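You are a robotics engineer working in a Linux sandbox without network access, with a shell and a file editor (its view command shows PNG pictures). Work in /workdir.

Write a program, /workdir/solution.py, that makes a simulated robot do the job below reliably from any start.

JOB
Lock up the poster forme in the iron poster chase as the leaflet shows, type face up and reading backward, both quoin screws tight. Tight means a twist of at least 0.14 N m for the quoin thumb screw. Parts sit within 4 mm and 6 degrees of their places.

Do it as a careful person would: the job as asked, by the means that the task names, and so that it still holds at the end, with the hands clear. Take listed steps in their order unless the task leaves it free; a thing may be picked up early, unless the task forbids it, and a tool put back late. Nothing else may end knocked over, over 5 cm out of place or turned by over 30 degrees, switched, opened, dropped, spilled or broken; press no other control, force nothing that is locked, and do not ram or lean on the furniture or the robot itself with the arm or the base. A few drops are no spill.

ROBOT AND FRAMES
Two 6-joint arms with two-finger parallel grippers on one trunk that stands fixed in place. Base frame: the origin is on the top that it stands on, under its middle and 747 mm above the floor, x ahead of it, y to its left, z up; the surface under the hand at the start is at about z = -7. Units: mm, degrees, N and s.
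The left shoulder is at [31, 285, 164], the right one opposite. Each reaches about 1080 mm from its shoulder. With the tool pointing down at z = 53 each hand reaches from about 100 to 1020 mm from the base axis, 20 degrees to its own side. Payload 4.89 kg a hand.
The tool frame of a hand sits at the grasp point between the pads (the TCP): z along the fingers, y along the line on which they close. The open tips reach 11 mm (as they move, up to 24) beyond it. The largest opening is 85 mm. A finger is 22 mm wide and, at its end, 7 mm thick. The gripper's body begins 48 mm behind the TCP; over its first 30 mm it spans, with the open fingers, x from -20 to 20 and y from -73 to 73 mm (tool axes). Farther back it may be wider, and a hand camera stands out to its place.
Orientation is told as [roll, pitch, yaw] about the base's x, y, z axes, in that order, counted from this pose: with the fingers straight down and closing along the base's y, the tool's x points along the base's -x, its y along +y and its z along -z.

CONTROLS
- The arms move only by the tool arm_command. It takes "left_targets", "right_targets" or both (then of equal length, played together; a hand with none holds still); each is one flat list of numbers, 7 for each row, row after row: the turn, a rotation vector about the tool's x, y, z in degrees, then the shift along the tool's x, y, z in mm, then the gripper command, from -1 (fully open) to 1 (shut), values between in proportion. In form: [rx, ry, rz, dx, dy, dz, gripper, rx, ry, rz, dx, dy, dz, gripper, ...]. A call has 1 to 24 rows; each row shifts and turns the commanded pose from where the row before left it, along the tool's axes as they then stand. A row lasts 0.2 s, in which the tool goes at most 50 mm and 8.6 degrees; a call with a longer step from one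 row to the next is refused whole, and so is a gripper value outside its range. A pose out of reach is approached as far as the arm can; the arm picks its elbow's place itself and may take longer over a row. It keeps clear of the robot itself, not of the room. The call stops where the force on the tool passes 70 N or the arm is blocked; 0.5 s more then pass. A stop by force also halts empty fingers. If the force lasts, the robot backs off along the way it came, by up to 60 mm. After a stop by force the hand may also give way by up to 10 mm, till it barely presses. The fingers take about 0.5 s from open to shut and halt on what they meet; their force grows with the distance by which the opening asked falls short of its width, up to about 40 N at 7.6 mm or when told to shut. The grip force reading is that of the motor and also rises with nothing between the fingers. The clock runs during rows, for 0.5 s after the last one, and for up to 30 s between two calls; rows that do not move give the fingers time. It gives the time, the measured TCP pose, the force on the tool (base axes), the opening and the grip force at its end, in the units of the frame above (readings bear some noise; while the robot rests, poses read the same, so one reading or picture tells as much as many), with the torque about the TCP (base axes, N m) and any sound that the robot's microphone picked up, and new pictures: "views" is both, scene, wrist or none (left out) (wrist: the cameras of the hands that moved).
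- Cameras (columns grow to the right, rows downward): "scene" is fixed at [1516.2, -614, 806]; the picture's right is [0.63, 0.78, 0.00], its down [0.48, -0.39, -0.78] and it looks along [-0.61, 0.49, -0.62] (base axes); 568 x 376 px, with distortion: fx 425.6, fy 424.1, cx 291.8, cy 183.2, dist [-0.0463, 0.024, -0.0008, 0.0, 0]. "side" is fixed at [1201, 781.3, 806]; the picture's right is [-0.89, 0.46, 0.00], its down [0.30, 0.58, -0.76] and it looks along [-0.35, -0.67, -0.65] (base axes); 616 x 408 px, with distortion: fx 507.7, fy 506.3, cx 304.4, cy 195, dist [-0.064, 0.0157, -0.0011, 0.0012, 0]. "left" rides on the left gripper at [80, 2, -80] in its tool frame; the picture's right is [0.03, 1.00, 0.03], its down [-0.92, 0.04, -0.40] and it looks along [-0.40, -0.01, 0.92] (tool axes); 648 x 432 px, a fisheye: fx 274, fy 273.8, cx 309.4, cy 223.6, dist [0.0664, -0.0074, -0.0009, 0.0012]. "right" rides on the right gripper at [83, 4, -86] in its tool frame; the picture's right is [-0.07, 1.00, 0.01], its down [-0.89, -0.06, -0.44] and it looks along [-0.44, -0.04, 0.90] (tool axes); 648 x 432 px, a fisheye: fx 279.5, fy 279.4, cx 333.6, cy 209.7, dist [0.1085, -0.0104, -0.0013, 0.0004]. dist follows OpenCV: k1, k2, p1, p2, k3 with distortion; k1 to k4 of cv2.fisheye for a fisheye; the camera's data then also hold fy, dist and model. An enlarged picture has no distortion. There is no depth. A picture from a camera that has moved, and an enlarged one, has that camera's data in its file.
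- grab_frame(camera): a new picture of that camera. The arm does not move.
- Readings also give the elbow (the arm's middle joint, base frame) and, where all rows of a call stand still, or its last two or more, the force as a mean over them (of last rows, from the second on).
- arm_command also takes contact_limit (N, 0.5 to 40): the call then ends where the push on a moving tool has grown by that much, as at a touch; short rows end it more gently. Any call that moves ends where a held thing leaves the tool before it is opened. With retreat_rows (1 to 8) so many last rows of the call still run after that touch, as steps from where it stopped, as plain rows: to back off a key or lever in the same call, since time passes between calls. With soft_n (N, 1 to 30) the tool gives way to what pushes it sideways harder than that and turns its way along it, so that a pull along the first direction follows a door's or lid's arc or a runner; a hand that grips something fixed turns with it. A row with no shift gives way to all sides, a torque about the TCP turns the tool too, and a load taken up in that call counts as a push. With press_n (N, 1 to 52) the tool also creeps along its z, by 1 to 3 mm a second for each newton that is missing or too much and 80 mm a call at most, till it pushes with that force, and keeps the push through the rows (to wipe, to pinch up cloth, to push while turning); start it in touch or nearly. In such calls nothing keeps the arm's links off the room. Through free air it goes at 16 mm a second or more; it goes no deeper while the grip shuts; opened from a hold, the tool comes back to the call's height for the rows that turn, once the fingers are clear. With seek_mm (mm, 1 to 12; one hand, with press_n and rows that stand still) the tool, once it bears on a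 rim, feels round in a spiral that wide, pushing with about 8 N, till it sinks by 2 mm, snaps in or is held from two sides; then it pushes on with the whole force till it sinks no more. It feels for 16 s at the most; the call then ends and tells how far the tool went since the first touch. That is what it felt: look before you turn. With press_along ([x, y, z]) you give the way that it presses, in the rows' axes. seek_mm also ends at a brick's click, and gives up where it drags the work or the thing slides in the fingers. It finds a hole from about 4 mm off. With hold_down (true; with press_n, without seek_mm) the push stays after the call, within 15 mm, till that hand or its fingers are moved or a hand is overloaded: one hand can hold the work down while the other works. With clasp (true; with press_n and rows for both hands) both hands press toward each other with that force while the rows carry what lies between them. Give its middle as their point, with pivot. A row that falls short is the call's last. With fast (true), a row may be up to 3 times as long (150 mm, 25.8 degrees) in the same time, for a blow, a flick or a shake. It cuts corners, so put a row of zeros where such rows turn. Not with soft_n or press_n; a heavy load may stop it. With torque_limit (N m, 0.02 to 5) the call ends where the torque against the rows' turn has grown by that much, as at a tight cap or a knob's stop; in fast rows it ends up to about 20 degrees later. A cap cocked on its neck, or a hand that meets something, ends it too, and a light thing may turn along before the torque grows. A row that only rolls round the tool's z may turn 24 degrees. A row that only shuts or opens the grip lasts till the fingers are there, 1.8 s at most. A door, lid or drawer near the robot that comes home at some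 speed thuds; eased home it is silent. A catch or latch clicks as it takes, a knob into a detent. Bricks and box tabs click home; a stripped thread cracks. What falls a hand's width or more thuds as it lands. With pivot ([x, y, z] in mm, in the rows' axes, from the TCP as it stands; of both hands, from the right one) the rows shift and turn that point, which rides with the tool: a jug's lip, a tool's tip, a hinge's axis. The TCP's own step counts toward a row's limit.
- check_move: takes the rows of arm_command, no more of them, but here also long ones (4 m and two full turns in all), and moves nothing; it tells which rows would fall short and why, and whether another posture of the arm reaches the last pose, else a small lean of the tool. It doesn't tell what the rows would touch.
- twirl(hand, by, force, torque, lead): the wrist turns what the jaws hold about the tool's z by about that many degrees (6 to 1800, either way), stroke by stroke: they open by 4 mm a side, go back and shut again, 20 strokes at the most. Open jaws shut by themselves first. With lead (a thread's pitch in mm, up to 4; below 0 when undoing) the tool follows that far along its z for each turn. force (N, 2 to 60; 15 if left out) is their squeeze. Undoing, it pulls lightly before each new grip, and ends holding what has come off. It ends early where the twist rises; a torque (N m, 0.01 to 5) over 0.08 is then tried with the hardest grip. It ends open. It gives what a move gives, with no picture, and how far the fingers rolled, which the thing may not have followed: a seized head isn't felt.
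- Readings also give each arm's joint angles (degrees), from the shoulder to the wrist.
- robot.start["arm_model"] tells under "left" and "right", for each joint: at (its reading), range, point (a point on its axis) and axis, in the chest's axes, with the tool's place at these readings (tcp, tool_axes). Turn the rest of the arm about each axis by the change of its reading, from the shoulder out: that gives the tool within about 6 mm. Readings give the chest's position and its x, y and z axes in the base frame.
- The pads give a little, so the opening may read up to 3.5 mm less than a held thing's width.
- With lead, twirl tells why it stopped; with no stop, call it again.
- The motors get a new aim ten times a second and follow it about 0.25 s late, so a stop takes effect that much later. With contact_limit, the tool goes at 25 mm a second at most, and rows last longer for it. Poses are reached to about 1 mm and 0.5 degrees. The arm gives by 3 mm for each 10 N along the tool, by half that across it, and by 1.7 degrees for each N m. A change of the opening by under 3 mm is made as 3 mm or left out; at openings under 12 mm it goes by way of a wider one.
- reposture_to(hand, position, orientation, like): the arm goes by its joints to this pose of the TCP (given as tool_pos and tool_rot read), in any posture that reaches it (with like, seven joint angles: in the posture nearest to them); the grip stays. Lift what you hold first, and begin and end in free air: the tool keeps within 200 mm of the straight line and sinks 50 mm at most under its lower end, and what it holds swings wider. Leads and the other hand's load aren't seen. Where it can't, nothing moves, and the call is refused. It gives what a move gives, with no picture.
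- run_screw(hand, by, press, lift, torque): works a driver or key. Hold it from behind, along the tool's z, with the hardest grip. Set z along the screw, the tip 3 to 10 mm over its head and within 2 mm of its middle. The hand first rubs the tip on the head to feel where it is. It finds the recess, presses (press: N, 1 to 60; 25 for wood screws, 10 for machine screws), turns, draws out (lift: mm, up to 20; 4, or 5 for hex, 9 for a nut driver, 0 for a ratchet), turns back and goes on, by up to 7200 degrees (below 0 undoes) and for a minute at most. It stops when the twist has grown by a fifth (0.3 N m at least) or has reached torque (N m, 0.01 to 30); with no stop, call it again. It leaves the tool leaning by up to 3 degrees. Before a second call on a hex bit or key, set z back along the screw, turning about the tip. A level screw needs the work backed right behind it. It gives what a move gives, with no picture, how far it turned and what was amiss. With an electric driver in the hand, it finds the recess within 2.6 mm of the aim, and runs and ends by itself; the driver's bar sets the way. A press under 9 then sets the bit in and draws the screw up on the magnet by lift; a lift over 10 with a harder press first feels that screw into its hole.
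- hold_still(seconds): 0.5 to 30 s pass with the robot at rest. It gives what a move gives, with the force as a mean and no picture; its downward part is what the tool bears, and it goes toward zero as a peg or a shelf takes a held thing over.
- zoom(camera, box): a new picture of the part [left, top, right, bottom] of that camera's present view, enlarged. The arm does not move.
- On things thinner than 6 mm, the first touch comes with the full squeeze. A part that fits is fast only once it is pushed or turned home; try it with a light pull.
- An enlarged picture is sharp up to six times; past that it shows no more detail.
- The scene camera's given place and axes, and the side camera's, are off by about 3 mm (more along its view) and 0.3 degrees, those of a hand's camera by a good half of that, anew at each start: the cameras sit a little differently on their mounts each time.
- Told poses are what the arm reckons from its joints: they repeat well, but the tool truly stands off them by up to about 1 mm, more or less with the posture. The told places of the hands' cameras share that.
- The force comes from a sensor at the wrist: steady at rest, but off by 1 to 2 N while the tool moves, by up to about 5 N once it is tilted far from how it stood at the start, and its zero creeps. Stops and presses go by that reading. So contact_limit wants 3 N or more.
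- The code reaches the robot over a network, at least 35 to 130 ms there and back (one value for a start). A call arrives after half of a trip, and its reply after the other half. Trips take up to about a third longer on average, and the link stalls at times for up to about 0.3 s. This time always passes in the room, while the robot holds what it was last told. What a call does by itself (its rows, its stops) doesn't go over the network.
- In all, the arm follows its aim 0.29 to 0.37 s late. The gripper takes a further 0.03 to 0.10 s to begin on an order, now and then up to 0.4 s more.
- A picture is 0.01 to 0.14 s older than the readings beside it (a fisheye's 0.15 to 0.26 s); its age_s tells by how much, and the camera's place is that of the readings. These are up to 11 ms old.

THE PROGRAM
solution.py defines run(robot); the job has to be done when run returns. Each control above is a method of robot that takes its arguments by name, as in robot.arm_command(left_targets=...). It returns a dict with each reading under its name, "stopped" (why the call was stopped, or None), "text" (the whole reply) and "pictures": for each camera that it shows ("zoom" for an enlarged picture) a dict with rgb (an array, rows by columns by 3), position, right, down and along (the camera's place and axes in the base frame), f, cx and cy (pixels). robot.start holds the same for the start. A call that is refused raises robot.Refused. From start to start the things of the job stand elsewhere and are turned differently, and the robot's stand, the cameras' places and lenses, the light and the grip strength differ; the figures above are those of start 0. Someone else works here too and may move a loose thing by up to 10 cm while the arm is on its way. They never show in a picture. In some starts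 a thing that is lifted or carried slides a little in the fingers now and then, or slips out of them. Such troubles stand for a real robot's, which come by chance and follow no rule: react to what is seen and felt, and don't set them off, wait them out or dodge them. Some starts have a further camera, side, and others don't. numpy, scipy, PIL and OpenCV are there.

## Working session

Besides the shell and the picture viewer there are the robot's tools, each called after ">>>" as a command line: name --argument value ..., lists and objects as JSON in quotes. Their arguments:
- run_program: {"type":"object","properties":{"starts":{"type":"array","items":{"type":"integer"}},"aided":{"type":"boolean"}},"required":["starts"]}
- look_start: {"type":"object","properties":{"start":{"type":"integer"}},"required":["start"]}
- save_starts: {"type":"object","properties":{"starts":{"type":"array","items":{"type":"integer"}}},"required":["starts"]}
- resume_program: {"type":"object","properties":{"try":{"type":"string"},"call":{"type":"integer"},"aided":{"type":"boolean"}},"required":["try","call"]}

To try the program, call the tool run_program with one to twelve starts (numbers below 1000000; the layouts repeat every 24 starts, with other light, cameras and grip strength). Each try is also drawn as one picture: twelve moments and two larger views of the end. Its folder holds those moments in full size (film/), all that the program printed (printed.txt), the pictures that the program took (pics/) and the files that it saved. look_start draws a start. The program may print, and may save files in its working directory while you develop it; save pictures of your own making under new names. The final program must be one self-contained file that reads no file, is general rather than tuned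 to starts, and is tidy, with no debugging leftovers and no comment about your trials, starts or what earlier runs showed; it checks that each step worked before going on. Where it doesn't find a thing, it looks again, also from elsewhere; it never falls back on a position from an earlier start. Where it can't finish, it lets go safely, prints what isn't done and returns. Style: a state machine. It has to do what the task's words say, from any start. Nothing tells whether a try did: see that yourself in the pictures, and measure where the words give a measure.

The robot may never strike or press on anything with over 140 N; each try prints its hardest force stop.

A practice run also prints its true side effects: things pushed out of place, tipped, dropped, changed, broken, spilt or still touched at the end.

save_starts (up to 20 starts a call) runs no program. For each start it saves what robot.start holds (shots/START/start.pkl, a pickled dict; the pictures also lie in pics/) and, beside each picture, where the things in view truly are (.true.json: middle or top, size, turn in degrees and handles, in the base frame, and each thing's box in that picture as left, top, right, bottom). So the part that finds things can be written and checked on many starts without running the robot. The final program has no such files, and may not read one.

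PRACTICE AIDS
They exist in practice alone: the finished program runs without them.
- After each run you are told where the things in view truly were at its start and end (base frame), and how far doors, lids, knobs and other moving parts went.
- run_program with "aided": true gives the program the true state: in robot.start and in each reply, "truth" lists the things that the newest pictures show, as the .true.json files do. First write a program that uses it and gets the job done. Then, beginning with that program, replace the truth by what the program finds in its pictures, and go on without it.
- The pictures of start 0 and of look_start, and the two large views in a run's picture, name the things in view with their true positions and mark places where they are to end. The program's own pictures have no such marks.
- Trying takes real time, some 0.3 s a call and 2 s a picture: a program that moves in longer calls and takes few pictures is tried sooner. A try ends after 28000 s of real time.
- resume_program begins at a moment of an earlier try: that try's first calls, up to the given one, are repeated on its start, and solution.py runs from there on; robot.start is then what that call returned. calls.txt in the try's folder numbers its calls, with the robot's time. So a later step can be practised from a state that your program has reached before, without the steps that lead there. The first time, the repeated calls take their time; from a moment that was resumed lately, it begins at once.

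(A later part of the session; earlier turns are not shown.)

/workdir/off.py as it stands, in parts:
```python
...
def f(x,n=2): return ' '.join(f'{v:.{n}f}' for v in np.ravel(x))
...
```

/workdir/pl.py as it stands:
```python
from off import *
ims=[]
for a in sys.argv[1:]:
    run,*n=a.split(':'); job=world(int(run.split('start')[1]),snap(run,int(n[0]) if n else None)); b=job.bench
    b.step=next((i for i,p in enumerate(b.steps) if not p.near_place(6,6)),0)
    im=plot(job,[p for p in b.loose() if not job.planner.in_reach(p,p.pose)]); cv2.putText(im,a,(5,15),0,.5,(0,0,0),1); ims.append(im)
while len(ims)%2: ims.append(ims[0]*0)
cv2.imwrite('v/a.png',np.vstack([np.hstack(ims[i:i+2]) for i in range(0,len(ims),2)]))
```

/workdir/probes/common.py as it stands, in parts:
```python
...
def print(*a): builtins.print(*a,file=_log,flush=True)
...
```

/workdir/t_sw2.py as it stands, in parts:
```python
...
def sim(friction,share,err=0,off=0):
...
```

```bash
cd /workdir && cat src/70_skills.py src/80_job.py
```

```text
# ----------------------------------------------------------------------------
# Handling a part: taking it, putting it down, pushing it, screwing it tight
# ----------------------------------------------------------------------------
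TIGHT, TWIST = 0.14, 0.22
TWIRL = 240  # degrees, after which the hand is set over the screw anew


class Hands:
    def __init__(self, planner):
        self.planner, self.rig, self.bench = planner, planner.rig, planner.bench

    def look_at(self, arm, part, play=5.0):
        """Find a part closely from where the hand is; if it isn't where it was, it is forgotten."""
        view = self.rig.look(arm, surroundings(part, part.pose))
        if self.bench.shows(view, part) and not self.bench.confirm([view], part, play):
            raise Setback(f"the {part.name} is not where it was")

    def pick(self, arm, part, grasp):
        self.rig.go(arm, shift(Z * HOVER) @ part.pose @ grasp.pose, min(grasp.width + 35, WIDE))
        expected = part.pose
        self.look_at(arm, part)
        if norm(turn_between(expected, part.pose)) > 30 or norm((part.pose - expected)[:3, 3]) > 20:
            raise Setback(f"the {part.name} does not lie as it was thought to", 0.3)
        spare = next((spare for spare in ((10, 7, 5) if any(grasp.lean) else (18, 12, 8, 5))
                      if self.planner.costs(arm, part, [part.pose], [grasp], spare + 1, 2)[0, 0] < np.inf), None)
        if spare is None:
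            raise Setback(f"there is no room round the {part.name}")
        tool = part.pose @ grasp.pose
        arm.asked = grasp.width + spare
        across = (part.pose @ grasp.squared.pose)[:3, 1]
        arm.settle(shift(unit(Z - across[2] * across) * (np.ptp(part.hull.points(1e3)[:, 2]) + 6)) @ tool, 0.7)
        if arm.feel_to(tool, 5, 4):
            raise Setback(f"the fingers met something beside the {part.name}")
        self.shut(arm, part, grasp, tool @ inverse(grasp.squared.pose))
        arm.slide(Z * HOVER, 14)
        self.study_hold(arm)

    def shut(self, arm, part, grasp, pose):
        """Shut the jaws on a part that is at this pose between them."""
        arm.grip(grasp.width + 3)
        arm.grip(grasp.width - 10)
        print('  grip',f([grasp.width,arm.opening,arm.read('finger_force')]),'err',f(arm.pose[:3,3]-(pose@grasp.squared.pose)[:3,3]),'F',f(arm.force),'lean',f(norm(np.array(grasp.lean,float)),0))#D
        if not -4.5 < arm.opening - grasp.width < 2 + norm(np.array(grasp.lean)) / 6:
            part.forget()
            raise Setback(f"the jaws did not shut on the {part.name}")
        arm.held, arm.hold = part, inverse(arm.pose) @ pose
        arm.gripped, part.home = min(arm.opening, grasp.width), False

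    def study_hold(self, arm):
        """See how the part lies in the jaws; tells whether the picture shows that."""
        part, pads = arm.held, shift(Z * (tip_reach(arm.opening) - PAD_DEPTH))
        view = self.rig.look(arm, surroundings(part, arm.pose @ arm.hold), at_load=True)
        shape, tries = part.shape.at(inverse(pads) @ arm.hold), []
        overhangs = norm(shape.hull.pose[:3, 3]) > 22
        guesses = [(1, 0.08, 0), (3, 0, 0), (7, 0, 0)] + [(7, -0.05, -16), (7, -0.05, 16)] * bool(overhangs)
        for play, bonus, pitch in guesses:
            moved = arm.pose @ pads @ turn(Y * pitch)
            rough, fine = dict(x=play, z=0.8 * play), dict(x=0.7, y=0.7)
            if overhangs:
                rough.update(ry=1.3 * play)
            if part.kind != "screw":
                fine.update(ry=1, rx=1, rz=1.5)
            for spans in (rough, fine):
                moved, _, support = fit([view], shape, moved, spans)
            tries.append((support + bonus, inverse(arm.pose) @ moved @ inverse(pads) @ arm.hold))
        dump('hold',view,part,arm.pose@pads,inverse(pads)@arm.hold); before=arm.hold#D
        support, hold = max(tries, key=first)
        d=inverse(pads)@hold@inverse(before)@pads; print('  hold',f(d[:3,3]),'r',f(turn_between(np.eye(4),d)),f([t[0] for t in tries],2))#D
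        if support > 0.4:
            arm.hold = hold
        return support > 0.4

    def let_go(self, arm, spare=5.0):
        part, arm.held = arm.held, None
        part.pose = self.bench.settled(part, arm.pose @ arm.hold)
        arm.grip(arm.opening + spare)
        arm.slide(Z * HOVER, 10)

    def carry_over(self, arm, goal, height=HOVER, exactly=True):
        """Bring the held part over a pose, allowing for how it lies in the jaws."""
        above = shift(Z * height) @ goal
        self.rig.go(arm, above @ inverse(arm.hold))
        if not self.study_hold(arm) and exactly:
            raise Setback(f"the {arm.held.name} lies askew in the jaws")
        self.rig.make_sure_of_room(arm, [above, goal] @ inverse(arm.hold))
        arm.settle(above @ inverse(arm.hold))

    def lower(self, arm, goal, beyond=3.0):
        """Lower the held part until it bears; returns how far it stayed over its goal."""
        def height():
            return (arm.pose @ arm.hold)[2, 3] - goal[2, 3]

        if not arm.feel_to(shift(Z * 3) @ goal @ inverse(arm.hold), 4, 4):
            arm.feel(Z * -(height() + beyond), 3, 1.2)
        print('  lowered',f(height()),'off',f(carry(inverse(goal),(arm.pose@arm.hold)[:3,3])),'F',f(arm.force))#D
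        return height()

    def put_aside(self, move):
        self.carry_over(move.arm, move.goal, exactly=False)
        height = self.lower(move.arm, move.goal, 9)
        if height > 13:
            self.planner.blocked.append(move.part.shape.hull.grown(15).at(move.goal))
            raise Setback(f"something is in the way of the {move.part.name}")
        self.let_go(move.arm, 12)
        if height > 6:
            self.look_at(move.arm, move.part)

    def hand_over(self, move):
        giver, part, taker, grasp = move.arm, move.part, move.onward.arm, move.onward.grasp
        self.carry_over(giver, move.goal, 0, exactly=False)
        pose = giver.pose @ giver.hold
        taker.asked = grasp.width + 20
        self.rig.drive(taker, taker.linkage.postures(pose @ grasp.pose @ shift(Z * -STANDOFF))[0])
        if taker.feel_to(pose @ grasp.pose, 4, 4):
            taker.straight(taker.pose @ shift(Z * -STANDOFF))
            raise Setback(f"the {taker.name} hand did not get round the {part.name}")
        self.shut(taker, part, grasp, pose)
        giver.held = None
        giver.grip(giver.opening + 20)
        giver.straight(giver.pose @ shift(Z * -STANDOFF))
        self.study_hold(taker)

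    def put_in(self, move):
        arm, part, setting = move.arm, move.part, move.setting
        for nudge in setting.nudges:
            goal = shift(part.place[:3, :2] @ nudge) @ move.goal
            self.carry_over(arm, goal, HOVER - setting.drop)
            if not (arm.feel_to(goal @ inverse(arm.hold)) if setting.drop else self.lower(arm, goal) > 5):
                break
            arm.slide(Z * 20)
        else:
            raise Setback(f"the {part.name} does not go down into the chase")
        if setting.slid:
            arm.slide(Z * 1.0)
            arm.feel(part.place[:3, 0] * -(5 + nudge[0]), 3, 1.0)
            print('  slid',f(carry(inverse(part.place),(arm.pose@arm.hold)[:3,3])),'F',f(arm.force))#D
        self.let_go(arm)
        self.look_at(arm, part, 3)

    def seat(self, move):
        """Stand a screw in its boss, where it sinks as far as the thread."""
        arm, part = move.arm, move.part
        self.carry_over(arm, move.goal, 14)
        if self.lower(arm, move.goal, 10) > -5:
            arm.play([arm.pose] * 3, press_n=4, seek_mm=3, press_along=(-arm.pose[2, :3]).tolist())
        sunk = carry(inverse(part.place), (arm.pose @ arm.hold)[:3, 3])
        print('  sunk',f(sunk))#D
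        if not -11 < sunk[2] < -4.5 or norm(sunk[:2]) > 6:
            raise Setback("the screw did not enter its hole")
        self.let_go(arm, 12)
        part.pose = part.place @ shift(Z * -self.bench.scale * FREE_DEPTH)
        self.look_at(arm, part, 3)

    def tighten(self, part, quoin):
        """Slide a quoin home by its screw, run the screw down, and try it with more than the twist asked for."""
        pitch, lowest = self.bench.scale * PITCH, part.place[2, 3] - self.bench.scale * STEM
        arm, grasp = self.planner.turning_hold(part, flat(*quoin.place[:2, 3], lowest, heading(part.pose[:, 0])))
        self.rig.go(arm, shift(Z * HOVER) @ part.pose @ grasp.pose, grasp.width + 25)
        self.look_at(arm, part, 3)
        arm.asked = grasp.width + 10
        arm.settle(shift(Z * 16) @ part.pose @ grasp.pose)
        if arm.feel_to(part.pose @ grasp.pose):
            raise Setback("the fingers met something beside the screw")
        way = quoin.place[:3, 0] * (quoin.place[:3, 0] @ (quoin.place - part.pose)[:3, 3])
        if norm(way) > 2:
            arm.grip(grasp.width - 10)
            arm.feel(way, 6, 1.0)
            arm.grip(grasp.width + 10)
            part.pose = shift(way) @ part.pose
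        quoin.pose = quoin.place
        for _ in range(16):
            stopped = arm.call("twirl", hand=arm.name, by=TWIRL, torque=TWIST, lead=pitch)["stopped"]
            print('  twirl',stopped and stopped[:20],arm.readings.get('fingers rolled'),f((arm.pose-part.pose@grasp.pose)[:3,3]),f(arm.posture[3:5]),arm.opening)#D
            part.pose = shift(Z * max(-pitch * TWIRL / 360, lowest - part.pose[2, 3])) @ part.pose
            arm.grip(grasp.width + 10)
            arm.settle(part.pose @ grasp.pose, 0.8)
            if stopped and self.bears_twist(arm, grasp.width):
                part.pose, part.home = shift(Z * (lowest - part.pose[2, 3])) @ part.pose, True
                break
        arm.slide(Z * HOVER)
        if not part.home:
            part.forget()
            raise Setback("the screw does not come tight")

    def bears_twist(self, arm, width):
        """Whether the screw between the jaws resists a twist safely over the one that counts as tight."""
        def twist():
            return np.mean([arm.call("hold_still", seconds=0.5)[f"{arm.name}_moment"][2] for _ in range(2)])

        slack, found = twist(), 0.0
        arm.grip(width - 10)
        for _ in range(14 * (arm.opening > width - 4.5)):
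            arm.play([arm.pose @ turn(Z * 1.0)])
            found = twist() - slack
            print('  twist',f(found,3),f(arm.posture[5]),arm.opening)#D
            if found > (TIGHT + TWIST) / 2:
                break
        arm.grip(width + 10)
        return found > (TIGHT + TWIST) / 2

    def push(self, part, way, short, arm, pose, opening, length):
        """Push a part in the chase until it bears, or until it is `short` of its place."""
        self.rig.go(arm, shift(Z * HOVER) @ pose, opening)
        arm.settle(shift(Z * 24) @ pose, 0.6)
        if arm.feel_to(pose, 4, 3):
            raise Setback(f"the fingers met something behind the {part.name}")
        start = arm.pose
        touched = arm.feel(way * (length - short if short else length + 3), 6, 1.6)
        print('  pushed',touched,'open',opening,f([length,way@(arm.pose-start)[:3,3]]),'F',f(arm.force))#D
        part.pose = shift(way * (way @ (part.place - part.pose)[:3, 3] - short)) @ part.pose
        part.home = touched or not short
        arm.slide(way * -min(way @ (arm.pose - start)[:3, 3], 7), 4)
        arm.slide(Z * HOVER)
        arm.grip(60)
        self.look_at(arm, part, 3)

    def drag(self, part, arm, pose, way):
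        """Draw a part a little way with the finger tips on its top."""
        self.rig.go(arm, shift(Z * HOVER) @ pose, 0.0)
        arm.settle(shift(Z * 22) @ pose, 0.6)
        arm.feel(Z * -27, 3, 1.2)
        pressing = dict(press_n=6, press_along=(-arm.pose[2, :3]).tolist())
        arm.play([shift(max(share, 0) * way) @ arm.pose for share in np.linspace(-0.4, 1, 15)], **pressing)
        print('  dragged',f((arm.pose-pose)[:3,3]),'F',f(arm.force))#D
        part.pose = shift(way) @ part.pose
        arm.slide(Z * HOVER)
        arm.grip(60)

    def sweep(self, stroke):
        """Make a stroke with the rake or the shut fingers; where the part has gone is then to be seen."""
        arm, part, start = stroke.arm, stroke.part, stroke.start
        if arm.held:
            rake = start @ arm.hold
            self.carry_over(arm, rake, exactly=False)
            start = rake @ inverse(arm.hold)
        else:
            self.rig.go(arm, shift(Z * HOVER) @ start, 0.0)
        expected = part.middle
        self.look_at(arm, part)
        start = shift(part.middle - expected) @ start
        if arm.feel_to(start, 3, 4) and arm.pose[2, 3] > start[2, 3] + 6.5:
            raise Setback(f"something is in the way beside the {part.name}")
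        arm.feel(stroke.way, 10, 5)
        print('  swept',part.kind,arm.name,arm.held and arm.held.kind,f([stroke.gain,norm(stroke.way)],0),'err',f(arm.pose[:3,3]-start[:3,3]-stroke.way),'to',f([*stroke.end[:2,3],heading(stroke.end[:,0])],0))#D
        arm.slide(unit(stroke.way) * -6, 4)
        part.pose = stroke.end
        part.forget()
        arm.slide(Z * HOVER)


# ----------------------------------------------------------------------------
# The job, as a state machine
# ----------------------------------------------------------------------------
HALFWAY = 7
PATIENCE, TOLL = 18.0, 0.08  # for each step of the leaflet, and what each state takes of it


class State(Enum):
    GET_BEARINGS = auto()
    MEASURE_CHASE = auto()
    SURVEY = auto()
    CHOOSE = auto()
    SEARCH = auto()
    RAKE = auto()
    PLAN = auto()
    FETCH = auto()
    DELIVER = auto()
    PUSH = auto()
    LOOSEN = auto()
    TIGHTEN = auto()
    INSPECT = auto()
    RECOVER = auto()
    LEAVE = auto()
    END = auto()


class Job:
    """Each state is the method of its name, which returns the next state."""

    def __init__(self, robot):
        self.bench = Bench()
        self.rig = Rig(robot, self.bench)
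        self.planner = Planner(self.rig)
        self.raking = Raking(self.planner)
        self.hands = Hands(self.planner)
        self.wide, self.searched = [], []
        self.part, self.move = None, None
        self.inspected = None
        self.margin = 8.0
        self.raking_from = 1  # the step from which parts are brought into reach ahead of their turn
        self.spent, self.plans, self.stuck = Counter(), Counter(), Counter()

    def run(self, state=State.GET_BEARINGS):
        while state is not State.END:
            self.spent[self.bench.step] += TOLL
            if self.spent[self.bench.step] > PATIENCE:
                state = State.LEAVE
            note(self,state)#D
            try:
                state = getattr(self, state.name.lower())()
            except Setback as setback:
                print(f"Setback: {setback}.")
                self.spent[self.bench.step] += setback.weight
                state = State.RECOVER

    @property
    def busy_arm(self):
        return next((arm for arm in self.rig.arms if arm.held), None)

    def get_bearings(self):
        """Find the chase and the cards from afar, with the hands raised."""
< truncated lines 312-340 >
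...back("the chase's bed was not felt")
        arm.slide(Z * 3)
        arm.feel(Z * -8, 3, 0.7)
        height = arm.pose[2, 3] - tip_reach(0)
        print('bed',arm.name,round(height,2),arm.force,round(self.bench.chase[2,3],1))#D
        arm.slide(Z * 50)
        arm.asked = WIDE
        return height

    def measure_chase(self):
        """Look at the empty chase from all sides and touch it; that also sets the hands' cameras right."""
        bench, views, heights = self.bench, [], {}
        for arm in self.rig.arms:
            own = []
            for distance in (290, 210, 210, 210):
                own += filter(None, [self.rig.visit(bench.chase[:3, 3], 150, distance, [arm], own)])
            if own and not views:
                spans = dict(x=14, y=14, z=12, rz=2)
                bench.chase = fit(own, CHASE.scaled(bench.scale), bench.chase, spans)[0]
            height = self.feel_bed(arm) if own else None
            if height is not None:
                heights[arm] = height
            views += own
        if not heights:
            raise Setback("the chase is out of reach")
        bench.chase[2, 3] = next(iter(heights.values()))
        offsets = {arm: Z * (heights.get(arm, bench.chase[2, 3]) - bench.chase[2, 3]) for arm in self.rig.arms}
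        bench.chase, bench.scale, support, hands = calibrate(views, bench.chase, bench.scale, offsets)
        print('calibrated',round(support,2),round(bench.scale,3),[h[1].round(1) for h in hands.values()])#D
        if support < 0.7:
            raise Setback("the chase was not seen well")
        for arm, (correction, offset) in hands.items():
            arm.correction, arm.offset = correction, offset
        exact = [view for view in self.wide if view.arm]
        for view in exact:
            view.arm.correct(view)
        bench.cards = max(find_cards(self.wide, bench.chase, bench.top, exact), bench.cards, key=len)
        bench.lay_out()
        return State.SURVEY

    def survey(self):
        """Find all the loose parts from above; those that seem toppled are left for a closer look."""
        bench, views = self.bench, []
        for spot in ((400, -60), (0, -150), (-400, -40)):
            views += filter(None, [self.rig.visit(carry(bench.chase, [*spot, 0]), 270, 420)])
        corners = Box.between([-700, -420, 0], [700, 330, 0]).at(bench.chase).points(1e4)
        identify(Chart(views, corners.min(0), corners.max(0), 2), bench.parts, bench.top, bench.low(), ANY_WAY_UP)
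        pickle.dump([pack(v) for v in views],open('survey.pkl','wb')); print('missing',[p.kind for p in bench.parts if p.pose is None])#D
        bench.note_extent()
        for part in bench.loose():
            if part.pose[2, 2] < 0.9:
                part.forget()
        return State.CHOOSE

    def choose(self):
        """Decide what the first step of the leaflet that is still open needs."""
        bench = self.bench
        self.part = next((part for part in bench.steps if part.pose is None), None)
        if self.part:
            return State.SEARCH
        if self.busy_arm:
            return State.RAKE
        locks = {quoin: (stick, screw) for stick, quoin, screw in bench.locks()}
        for quoin, (_, screw) in locks.items():
            screw.place[:2, 3] = (quoin.pose if quoin.near_place(15, 6) else quoin.place)[:2, 3]
        for bench.step, self.part in enumerate(bench.steps):
            part = self.part
            stick, screw = locks.get(part, (None, None))
            slack = 6 if part.kind == "screw" else 3.3 if part.home or part in map(first, locks.values()) else 2.5
            if part.near_place(slack, 3):
                continue
            if screw and screw.near_place(6, 3) and part.near_place(15, 6):
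                screw.home = False
                continue
            if part.kind in ("quoin", "screw") and self.inspected != part.kind:
                return State.INSPECT
            if stick and not stick.home:
                self.part = stick
                return State.PUSH
            if part.kind not in ("quoin", "screw") and part.near_place(WITHIN_A_PUSH, 8):
                return State.PUSH
            return State.RAKE if self.wanted_nearer() else State.PLAN
        self.part = next((screw for _, screw in locks.values() if not screw.home), None)
        if self.part:
            return State.TIGHTEN
        return State.LEAVE if self.inspected == "all" else State.INSPECT

    def wanted_nearer(self):
        """The parts out of reach that are needed now or in this half of the forme."""
        bench = self.bench
        needed = bench.steps[bench.step:HALFWAY if bench.step < HALFWAY else None]
        needed = needed if bench.step >= self.raking_from else needed[:1]
        far = [part for part in bench.loose() if not (bench.in_chase(part.middle) or self.planner.in_reach(part))]
        lacking = Counter(part.kind for part in needed) - Counter(part.kind for part in bench.loose(far))
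        return [part for part in far if part.kind in lacking]

    def search(self):
        """Look for a lost part: round the spot where it was last seen, and then all over the bench."""
        bench, part = self.bench, self.part
        spots = [carry(bench.chase, [x, y, 0]) for x in (0, -240, -480, 240, 480) for y in (-200, 70 * bool(x))]
        if part.last_seen is not None:
            spots = sorted([part.last_seen, *spots], key=lambda spot: norm(spot - part.last_seen))
        for spot in spots:
            centre, views = np.array([*spot[:2], bench.top]), []
            for _ in range(1 + (spot is part.last_seen or bench.in_chase(spot))):
                views += filter(None, [self.rig.visit(centre, 190, 290, shun=[*views, *self.searched])])
            self.searched += views
            if views:
                bench.take_stock(views, centre, [arm.held for arm in self.rig.arms])
            if part.pose is not None:
                self.searched.clear()
                print('  found',f([*part.pose[:3,3],heading(part.pose[:,0])],0),f(part.pose[2,2],2))#D
                return State.CHOOSE
        raise Setback(f"the {part.name} was not found", 7)

    def rake(self):
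        """Bring parts into reach, one stroke at a time; get a rake if the fingers won't do."""
        arm, wanted = self.busy_arm, self.wanted_nearer()
        if arm:
            far = [part for part in self.bench.loose([arm.held, *wanted]) if not self.planner.in_reach(part)]
            for part in (*wanted, *far):
                strokes = (self.raking.stroke(arm, part, arm.held, arm.hold, self.margin - less) for less in (0, 2))
                stroke = next(filter(None, strokes), None)
                if stroke and (part in wanted or stroke.gain > 35):
                    return self.sweep(stroke)
            return self.free_hand(arm)
        nudges = [stroke for part in wanted for stroke in self.raking.nudges(part)]
        for stroke in nudges:
            if self.planner.in_reach(stroke.part, stroke.end):
                return self.sweep(stroke)
        self.margin = 8.0
        self.move = next(filter(None, (self.raking.next_move(part, self.margin, 14) for part in wanted)), None)
        if self.move:
            return State.FETCH
        if self.bench.step < len(self.bench.steps) - 6 and all(part.kind != self.part.kind for part in wanted):
            self.raking_from = self.bench.step + 1
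            return State.CHOOSE
        self.move = next(filter(None, self.last_resorts(wanted)), None)
        if self.move:
            return State.FETCH
        if not nudges:
            raise Setback(f"the {wanted[0].name} is out of reach", 7)
        return self.sweep(nudges[0])

    def last_resorts(self, wanted):
        """Moves for parts that no rake brings in easily: to make room round them, and to do with less of it."""
        planner, raking = self.planner, self.raking
        planner.margin = MARGIN
        yield from map(planner.clear_away, wanted)
        yield from map(planner.make_room, wanted)
        far = [other for part in wanted for other in self.bench.crowding(part)
               if other not in wanted and not planner.in_reach(other)]
        self.margin = 3.0
        yield from (raking.next_move(part, self.margin, 14) for part in (*wanted, *far))
        planner.margin = LEAST_MARGIN
        yield from map(planner.clear_away, wanted)
        yield from (raking.next_move(part, self.margin, 0) for part in wanted)

    def sweep(self, stroke):
        self.hands.sweep(stroke)
        self.raking.idle.clear()
        return State.CHOOSE

    def free_hand(self, arm):
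        self.move = self.planner.lay_down(arm)
        if self.move is None:
            raise Setback(f"there is nowhere to put the {arm.held.name} down")
        return State.DELIVER

    def plan(self):
        """Find the next move of the part, or of its twin if that is easier; failing that, make room round it."""
        part, others = self.part, self.bench.loose([self.part])
        self.plans[part] += 1
        self.planner.margin = np.interp(self.plans[part], (3, 5), (MARGIN, LEAST_MARGIN))
        for stray in (other for other in others if self.bench.plate.distance(other.middle) < -3):
            self.move = self.planner.clear_away(stray)
            if self.move:
                return State.FETCH
            if self.bench.in_chase(stray.middle) and self.stuck[stray] < 5:
                self.part = stray
                return State.LOOSEN
        self.move = self.planner.next_move(part)
        if self.move is None and self.bench.in_chase(part.middle):
            return State.LOOSEN
        for twin in (other for other in others if other.kind == part.kind and not self.bench.in_chase(part.middle)):
            part.pose, twin.pose = twin.pose, part.pose
            move = self.planner.next_move(part)
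            if move and (self.move is None or move.cost < self.move.cost):
                self.move = move
            else:
                part.pose, twin.pose = twin.pose, part.pose
        if self.move is None or (self.plans[part] > 3 and self.move.cost > 2 * DETOUR):
            self.move = self.planner.make_room(part) or self.move
        if self.move:
            return State.FETCH
        self.planner.reached[part.kind, part.pose.tobytes()] = False
        raise Setback(f"no hand can take the {part.name}")

    def fetch(self):
        print(' ',self.move.part.kind,self.move.arm.name,f([self.move.cost,self.move.grasp.cost],0),'in' if self.move.setting else 'rake' if self.move.goal is None else 'stage')#D
        self.planner.failed.append(self.move.part.pose @ self.move.grasp.pose)
        self.hands.pick(self.move.arm, self.move.part, self.move.grasp)
        self.planner.failed.clear()
        return State.DELIVER

    def deliver(self):
        if self.move.goal is None:
            return State.CHOOSE
        if self.move.onward:
            self.hands.hand_over(self.move)
            self.move = self.move.onward
            return State.DELIVER
        if not self.move.setting:
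            self.hands.put_aside(self.move)
        elif self.move.part.kind == "screw":
            self.hands.seat(self.move)
        else:
            self.hands.put_in(self.move)
        return State.CHOOSE

    def push(self):
        """Push the part across its row or along it; the side stick leaves the foot quoin some room at first."""
        part, ((_, foot_quoin, _), (side_stick, _, _)) = self.part, self.bench.locks()
        x, y, _ = carry(inverse(part.place), part.pose[:3, 3])
        along = abs(x) > max(1.5, -y)
        way = -np.sign(x) * part.place[:3, 0] if along else part.place[:3, 1]
        short = (0.1 if along else 0 if foot_quoin.near_place(4, 6) else 1.8) * (part is side_stick)
        offer = self.planner.push(part, way)
        if offer:
            self.hands.push(part, way, short, *offer)
            part.home &= not along
        elif part.near_place(3.3, 3):
            part.home = True
        else:
            offer = self.planner.drag(part, way)
            if offer is None:
                return State.PLAN
            self.hands.drag(part, *offer)
            self.hands.look_at(offer[0], part)
        return State.CHOOSE

    def loosen(self):
        """Draw a part that is stuck in the chase clear, unless a second look at it comes first."""
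        part = self.part
        self.stuck[part] += 1
        attempt = self.stuck[part] - 1 - (part.pose[2, 2] > 0.9)
        offer = self.planner.drag_clear(part, attempt) if attempt >= 0 else None
        if offer:
            self.hands.drag(part, *offer)
        part.forget()
        raise Setback(f"the {part.name} is hard to take where it lies", 0.7)

    def tighten(self):
        self.hands.tighten(self.part, next(quoin for _, quoin, screw in self.bench.locks() if screw is self.part))
        self.inspected = None
        return State.CHOOSE

    def inspect(self):
        """Check all that lies in the chase."""
        bench, views = self.bench, []
        for _ in range(2):
            views += filter(None, [self.rig.visit(bench.chase[:3, 3], 120, 200, shun=views)])
        bench.check_forme(views)
        self.inspected = self.part.kind if self.part else "all"
        return State.CHOOSE

    def recover(self):
        """Lift the hands clear, and put down what they hold."""
        for arm in self.rig.arms:
            if not arm.held and arm.asked < arm.opening - 3:
                arm.grip(arm.opening + 6)
            if arm.pose[2, 3] < self.bench.top + 75:
                arm.slide(Z * HOVER)
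        if not self.bench.parts:
            return State.GET_BEARINGS
        if not self.bench.lying():
            return State.SURVEY
        self.inspected = None
        return self.free_hand(self.busy_arm) if self.busy_arm else State.CHOOSE

    def leave(self):
        """Let go, take the hands away, and tell what is not done."""
        for arm in sorted(self.rig.arms, key=lambda one: one.pose[2, 3]):
            with suppress(Setback):
                if arm.held:
                    arm.feel(Z * (self.bench.top - arm.pose[2, 3]), 3, 4)
                    self.hands.let_go(arm, 12)
                elif arm.asked < arm.opening - 3:
                    arm.grip(arm.opening + 6)
                arm.slide(Z * HOVER)
                self.rig.go(arm, arm.linkage.poses(PARKED)[0], WIDE)
        undone = [f"the {part.name} is not in its place" for part in self.bench.steps if not part.near_place(4, 6)]
        undone += ["a screw is not tight" for part in self.bench.steps if part.kind == "screw" and not part.home]
        if not self.bench.steps:
            undone = ["the chase was not found"]
        print(f"Not done: {'; '.join(undone)}." if undone else "The forme is locked up.")
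        say(f"Not done: {undone[0]}" if undone else "locked", {k:round(v) for k,v in self.spent.items() if v>2})#D
        return State.END


def run(robot):
    Job(robot).run()
```

```bash
cd /workdir && export OMP_NUM_THREADS=1 OPENBLAS_NUM_THREADS=1 && cat > t_sw4.py <<'E'
from t_sw2 import *
R={fr:sim(fr,.8) for fr in (.05,.14,.33,.6,.9)}
for i,o in enumerate(O):
    if o['kind']!='quoin': continue
    e=[abs(R[fr][0][i]-A[6][i]) for fr in R]
    if e[1]>18: print(o['run'],o['n'],o['rake'],'L',f(A[5][i].real,0),'face',f(np.angle(A[0][i],deg=True),0),'blade',f(np.angle(A[3][i],deg=True),0),np.round(A[4][i]),'at',np.round(A[2][i]),'low',f(A[8][i].real,1),'got',np.round(A[6][i]),f(A[7][i].real,0),'pred',np.round(R[.14][0][i]),'|',f(e,0))
E
python t_sw4.py; python pl.py 041_start223:234 041_start223:551; grep -n "quoin" src/20_models.py
```

```text
025_start6 262 beech stick L 45 face 76 blade 179 (18+8j) at (-35+16j) low 5.1 got (7-1j) -2 pred (34-5j) | 27 27 28 28 28
025_start6 276 beech stick L 50 face 91 blade -180 (19+8j) at (-36+15j) low 4.2 got (19-2j) -4 pred (42-1j) | 23 23 23 23 23
026_start78 280 beech stick L 97 face 168 blade 108 (16+8j) at (-86+18j) low 6.1 got (33-5j) -5 pred (54+15j) | 29 29 52 58 58
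026_start78 295 beech stick L 79 face 177 blade 107 (19+8j) at (-85+14j) low 3.0 got (13+2j) 1 pred (75+2j) | 62 62 62 62 62
035_start171 461 side stick L 129 face 50 blade -0 (8+8j) at (-47-13j) low 4.9 got (69-45j) -19 pred (90-38j) | 14 22 44 61 66
041_start223 234 side stick L 144 face -77 blade 109 (19+8j) at (-35+27j) low 4.2 got (36+2j) -20 pred (130-2j) | 96 94 93 93 93
041_start223 551 side stick L 143 face -98 blade 108 (19+8j) at (-28+27j) low 4.0 got (132+17j) 2 pred (108-25j) | 62 49 28 19 19
041_start224 514 None L 127 face 2 blade 90 (12+13j) at (-86-5j) low 4.0 got (116+19j) 8 pred (121-2j) | 20 22 22 22 22
120:    "quoin": boxy(Box.standing(140, 20, 0, LOW), solids=drum(BOSS_RADIUS, LOW, BOSS_TOP),
133:    "beech stick": [0 * X], "side stick": [0 * X], "rule": [0 * X, 90 * X], "quoin": [0 * X, 90 * X],
141:    "rule": [(-0.1, 0.22), (0.6, 2)], "quoin": [(-0.4, -0.4), (0.1, 0.07)],
```

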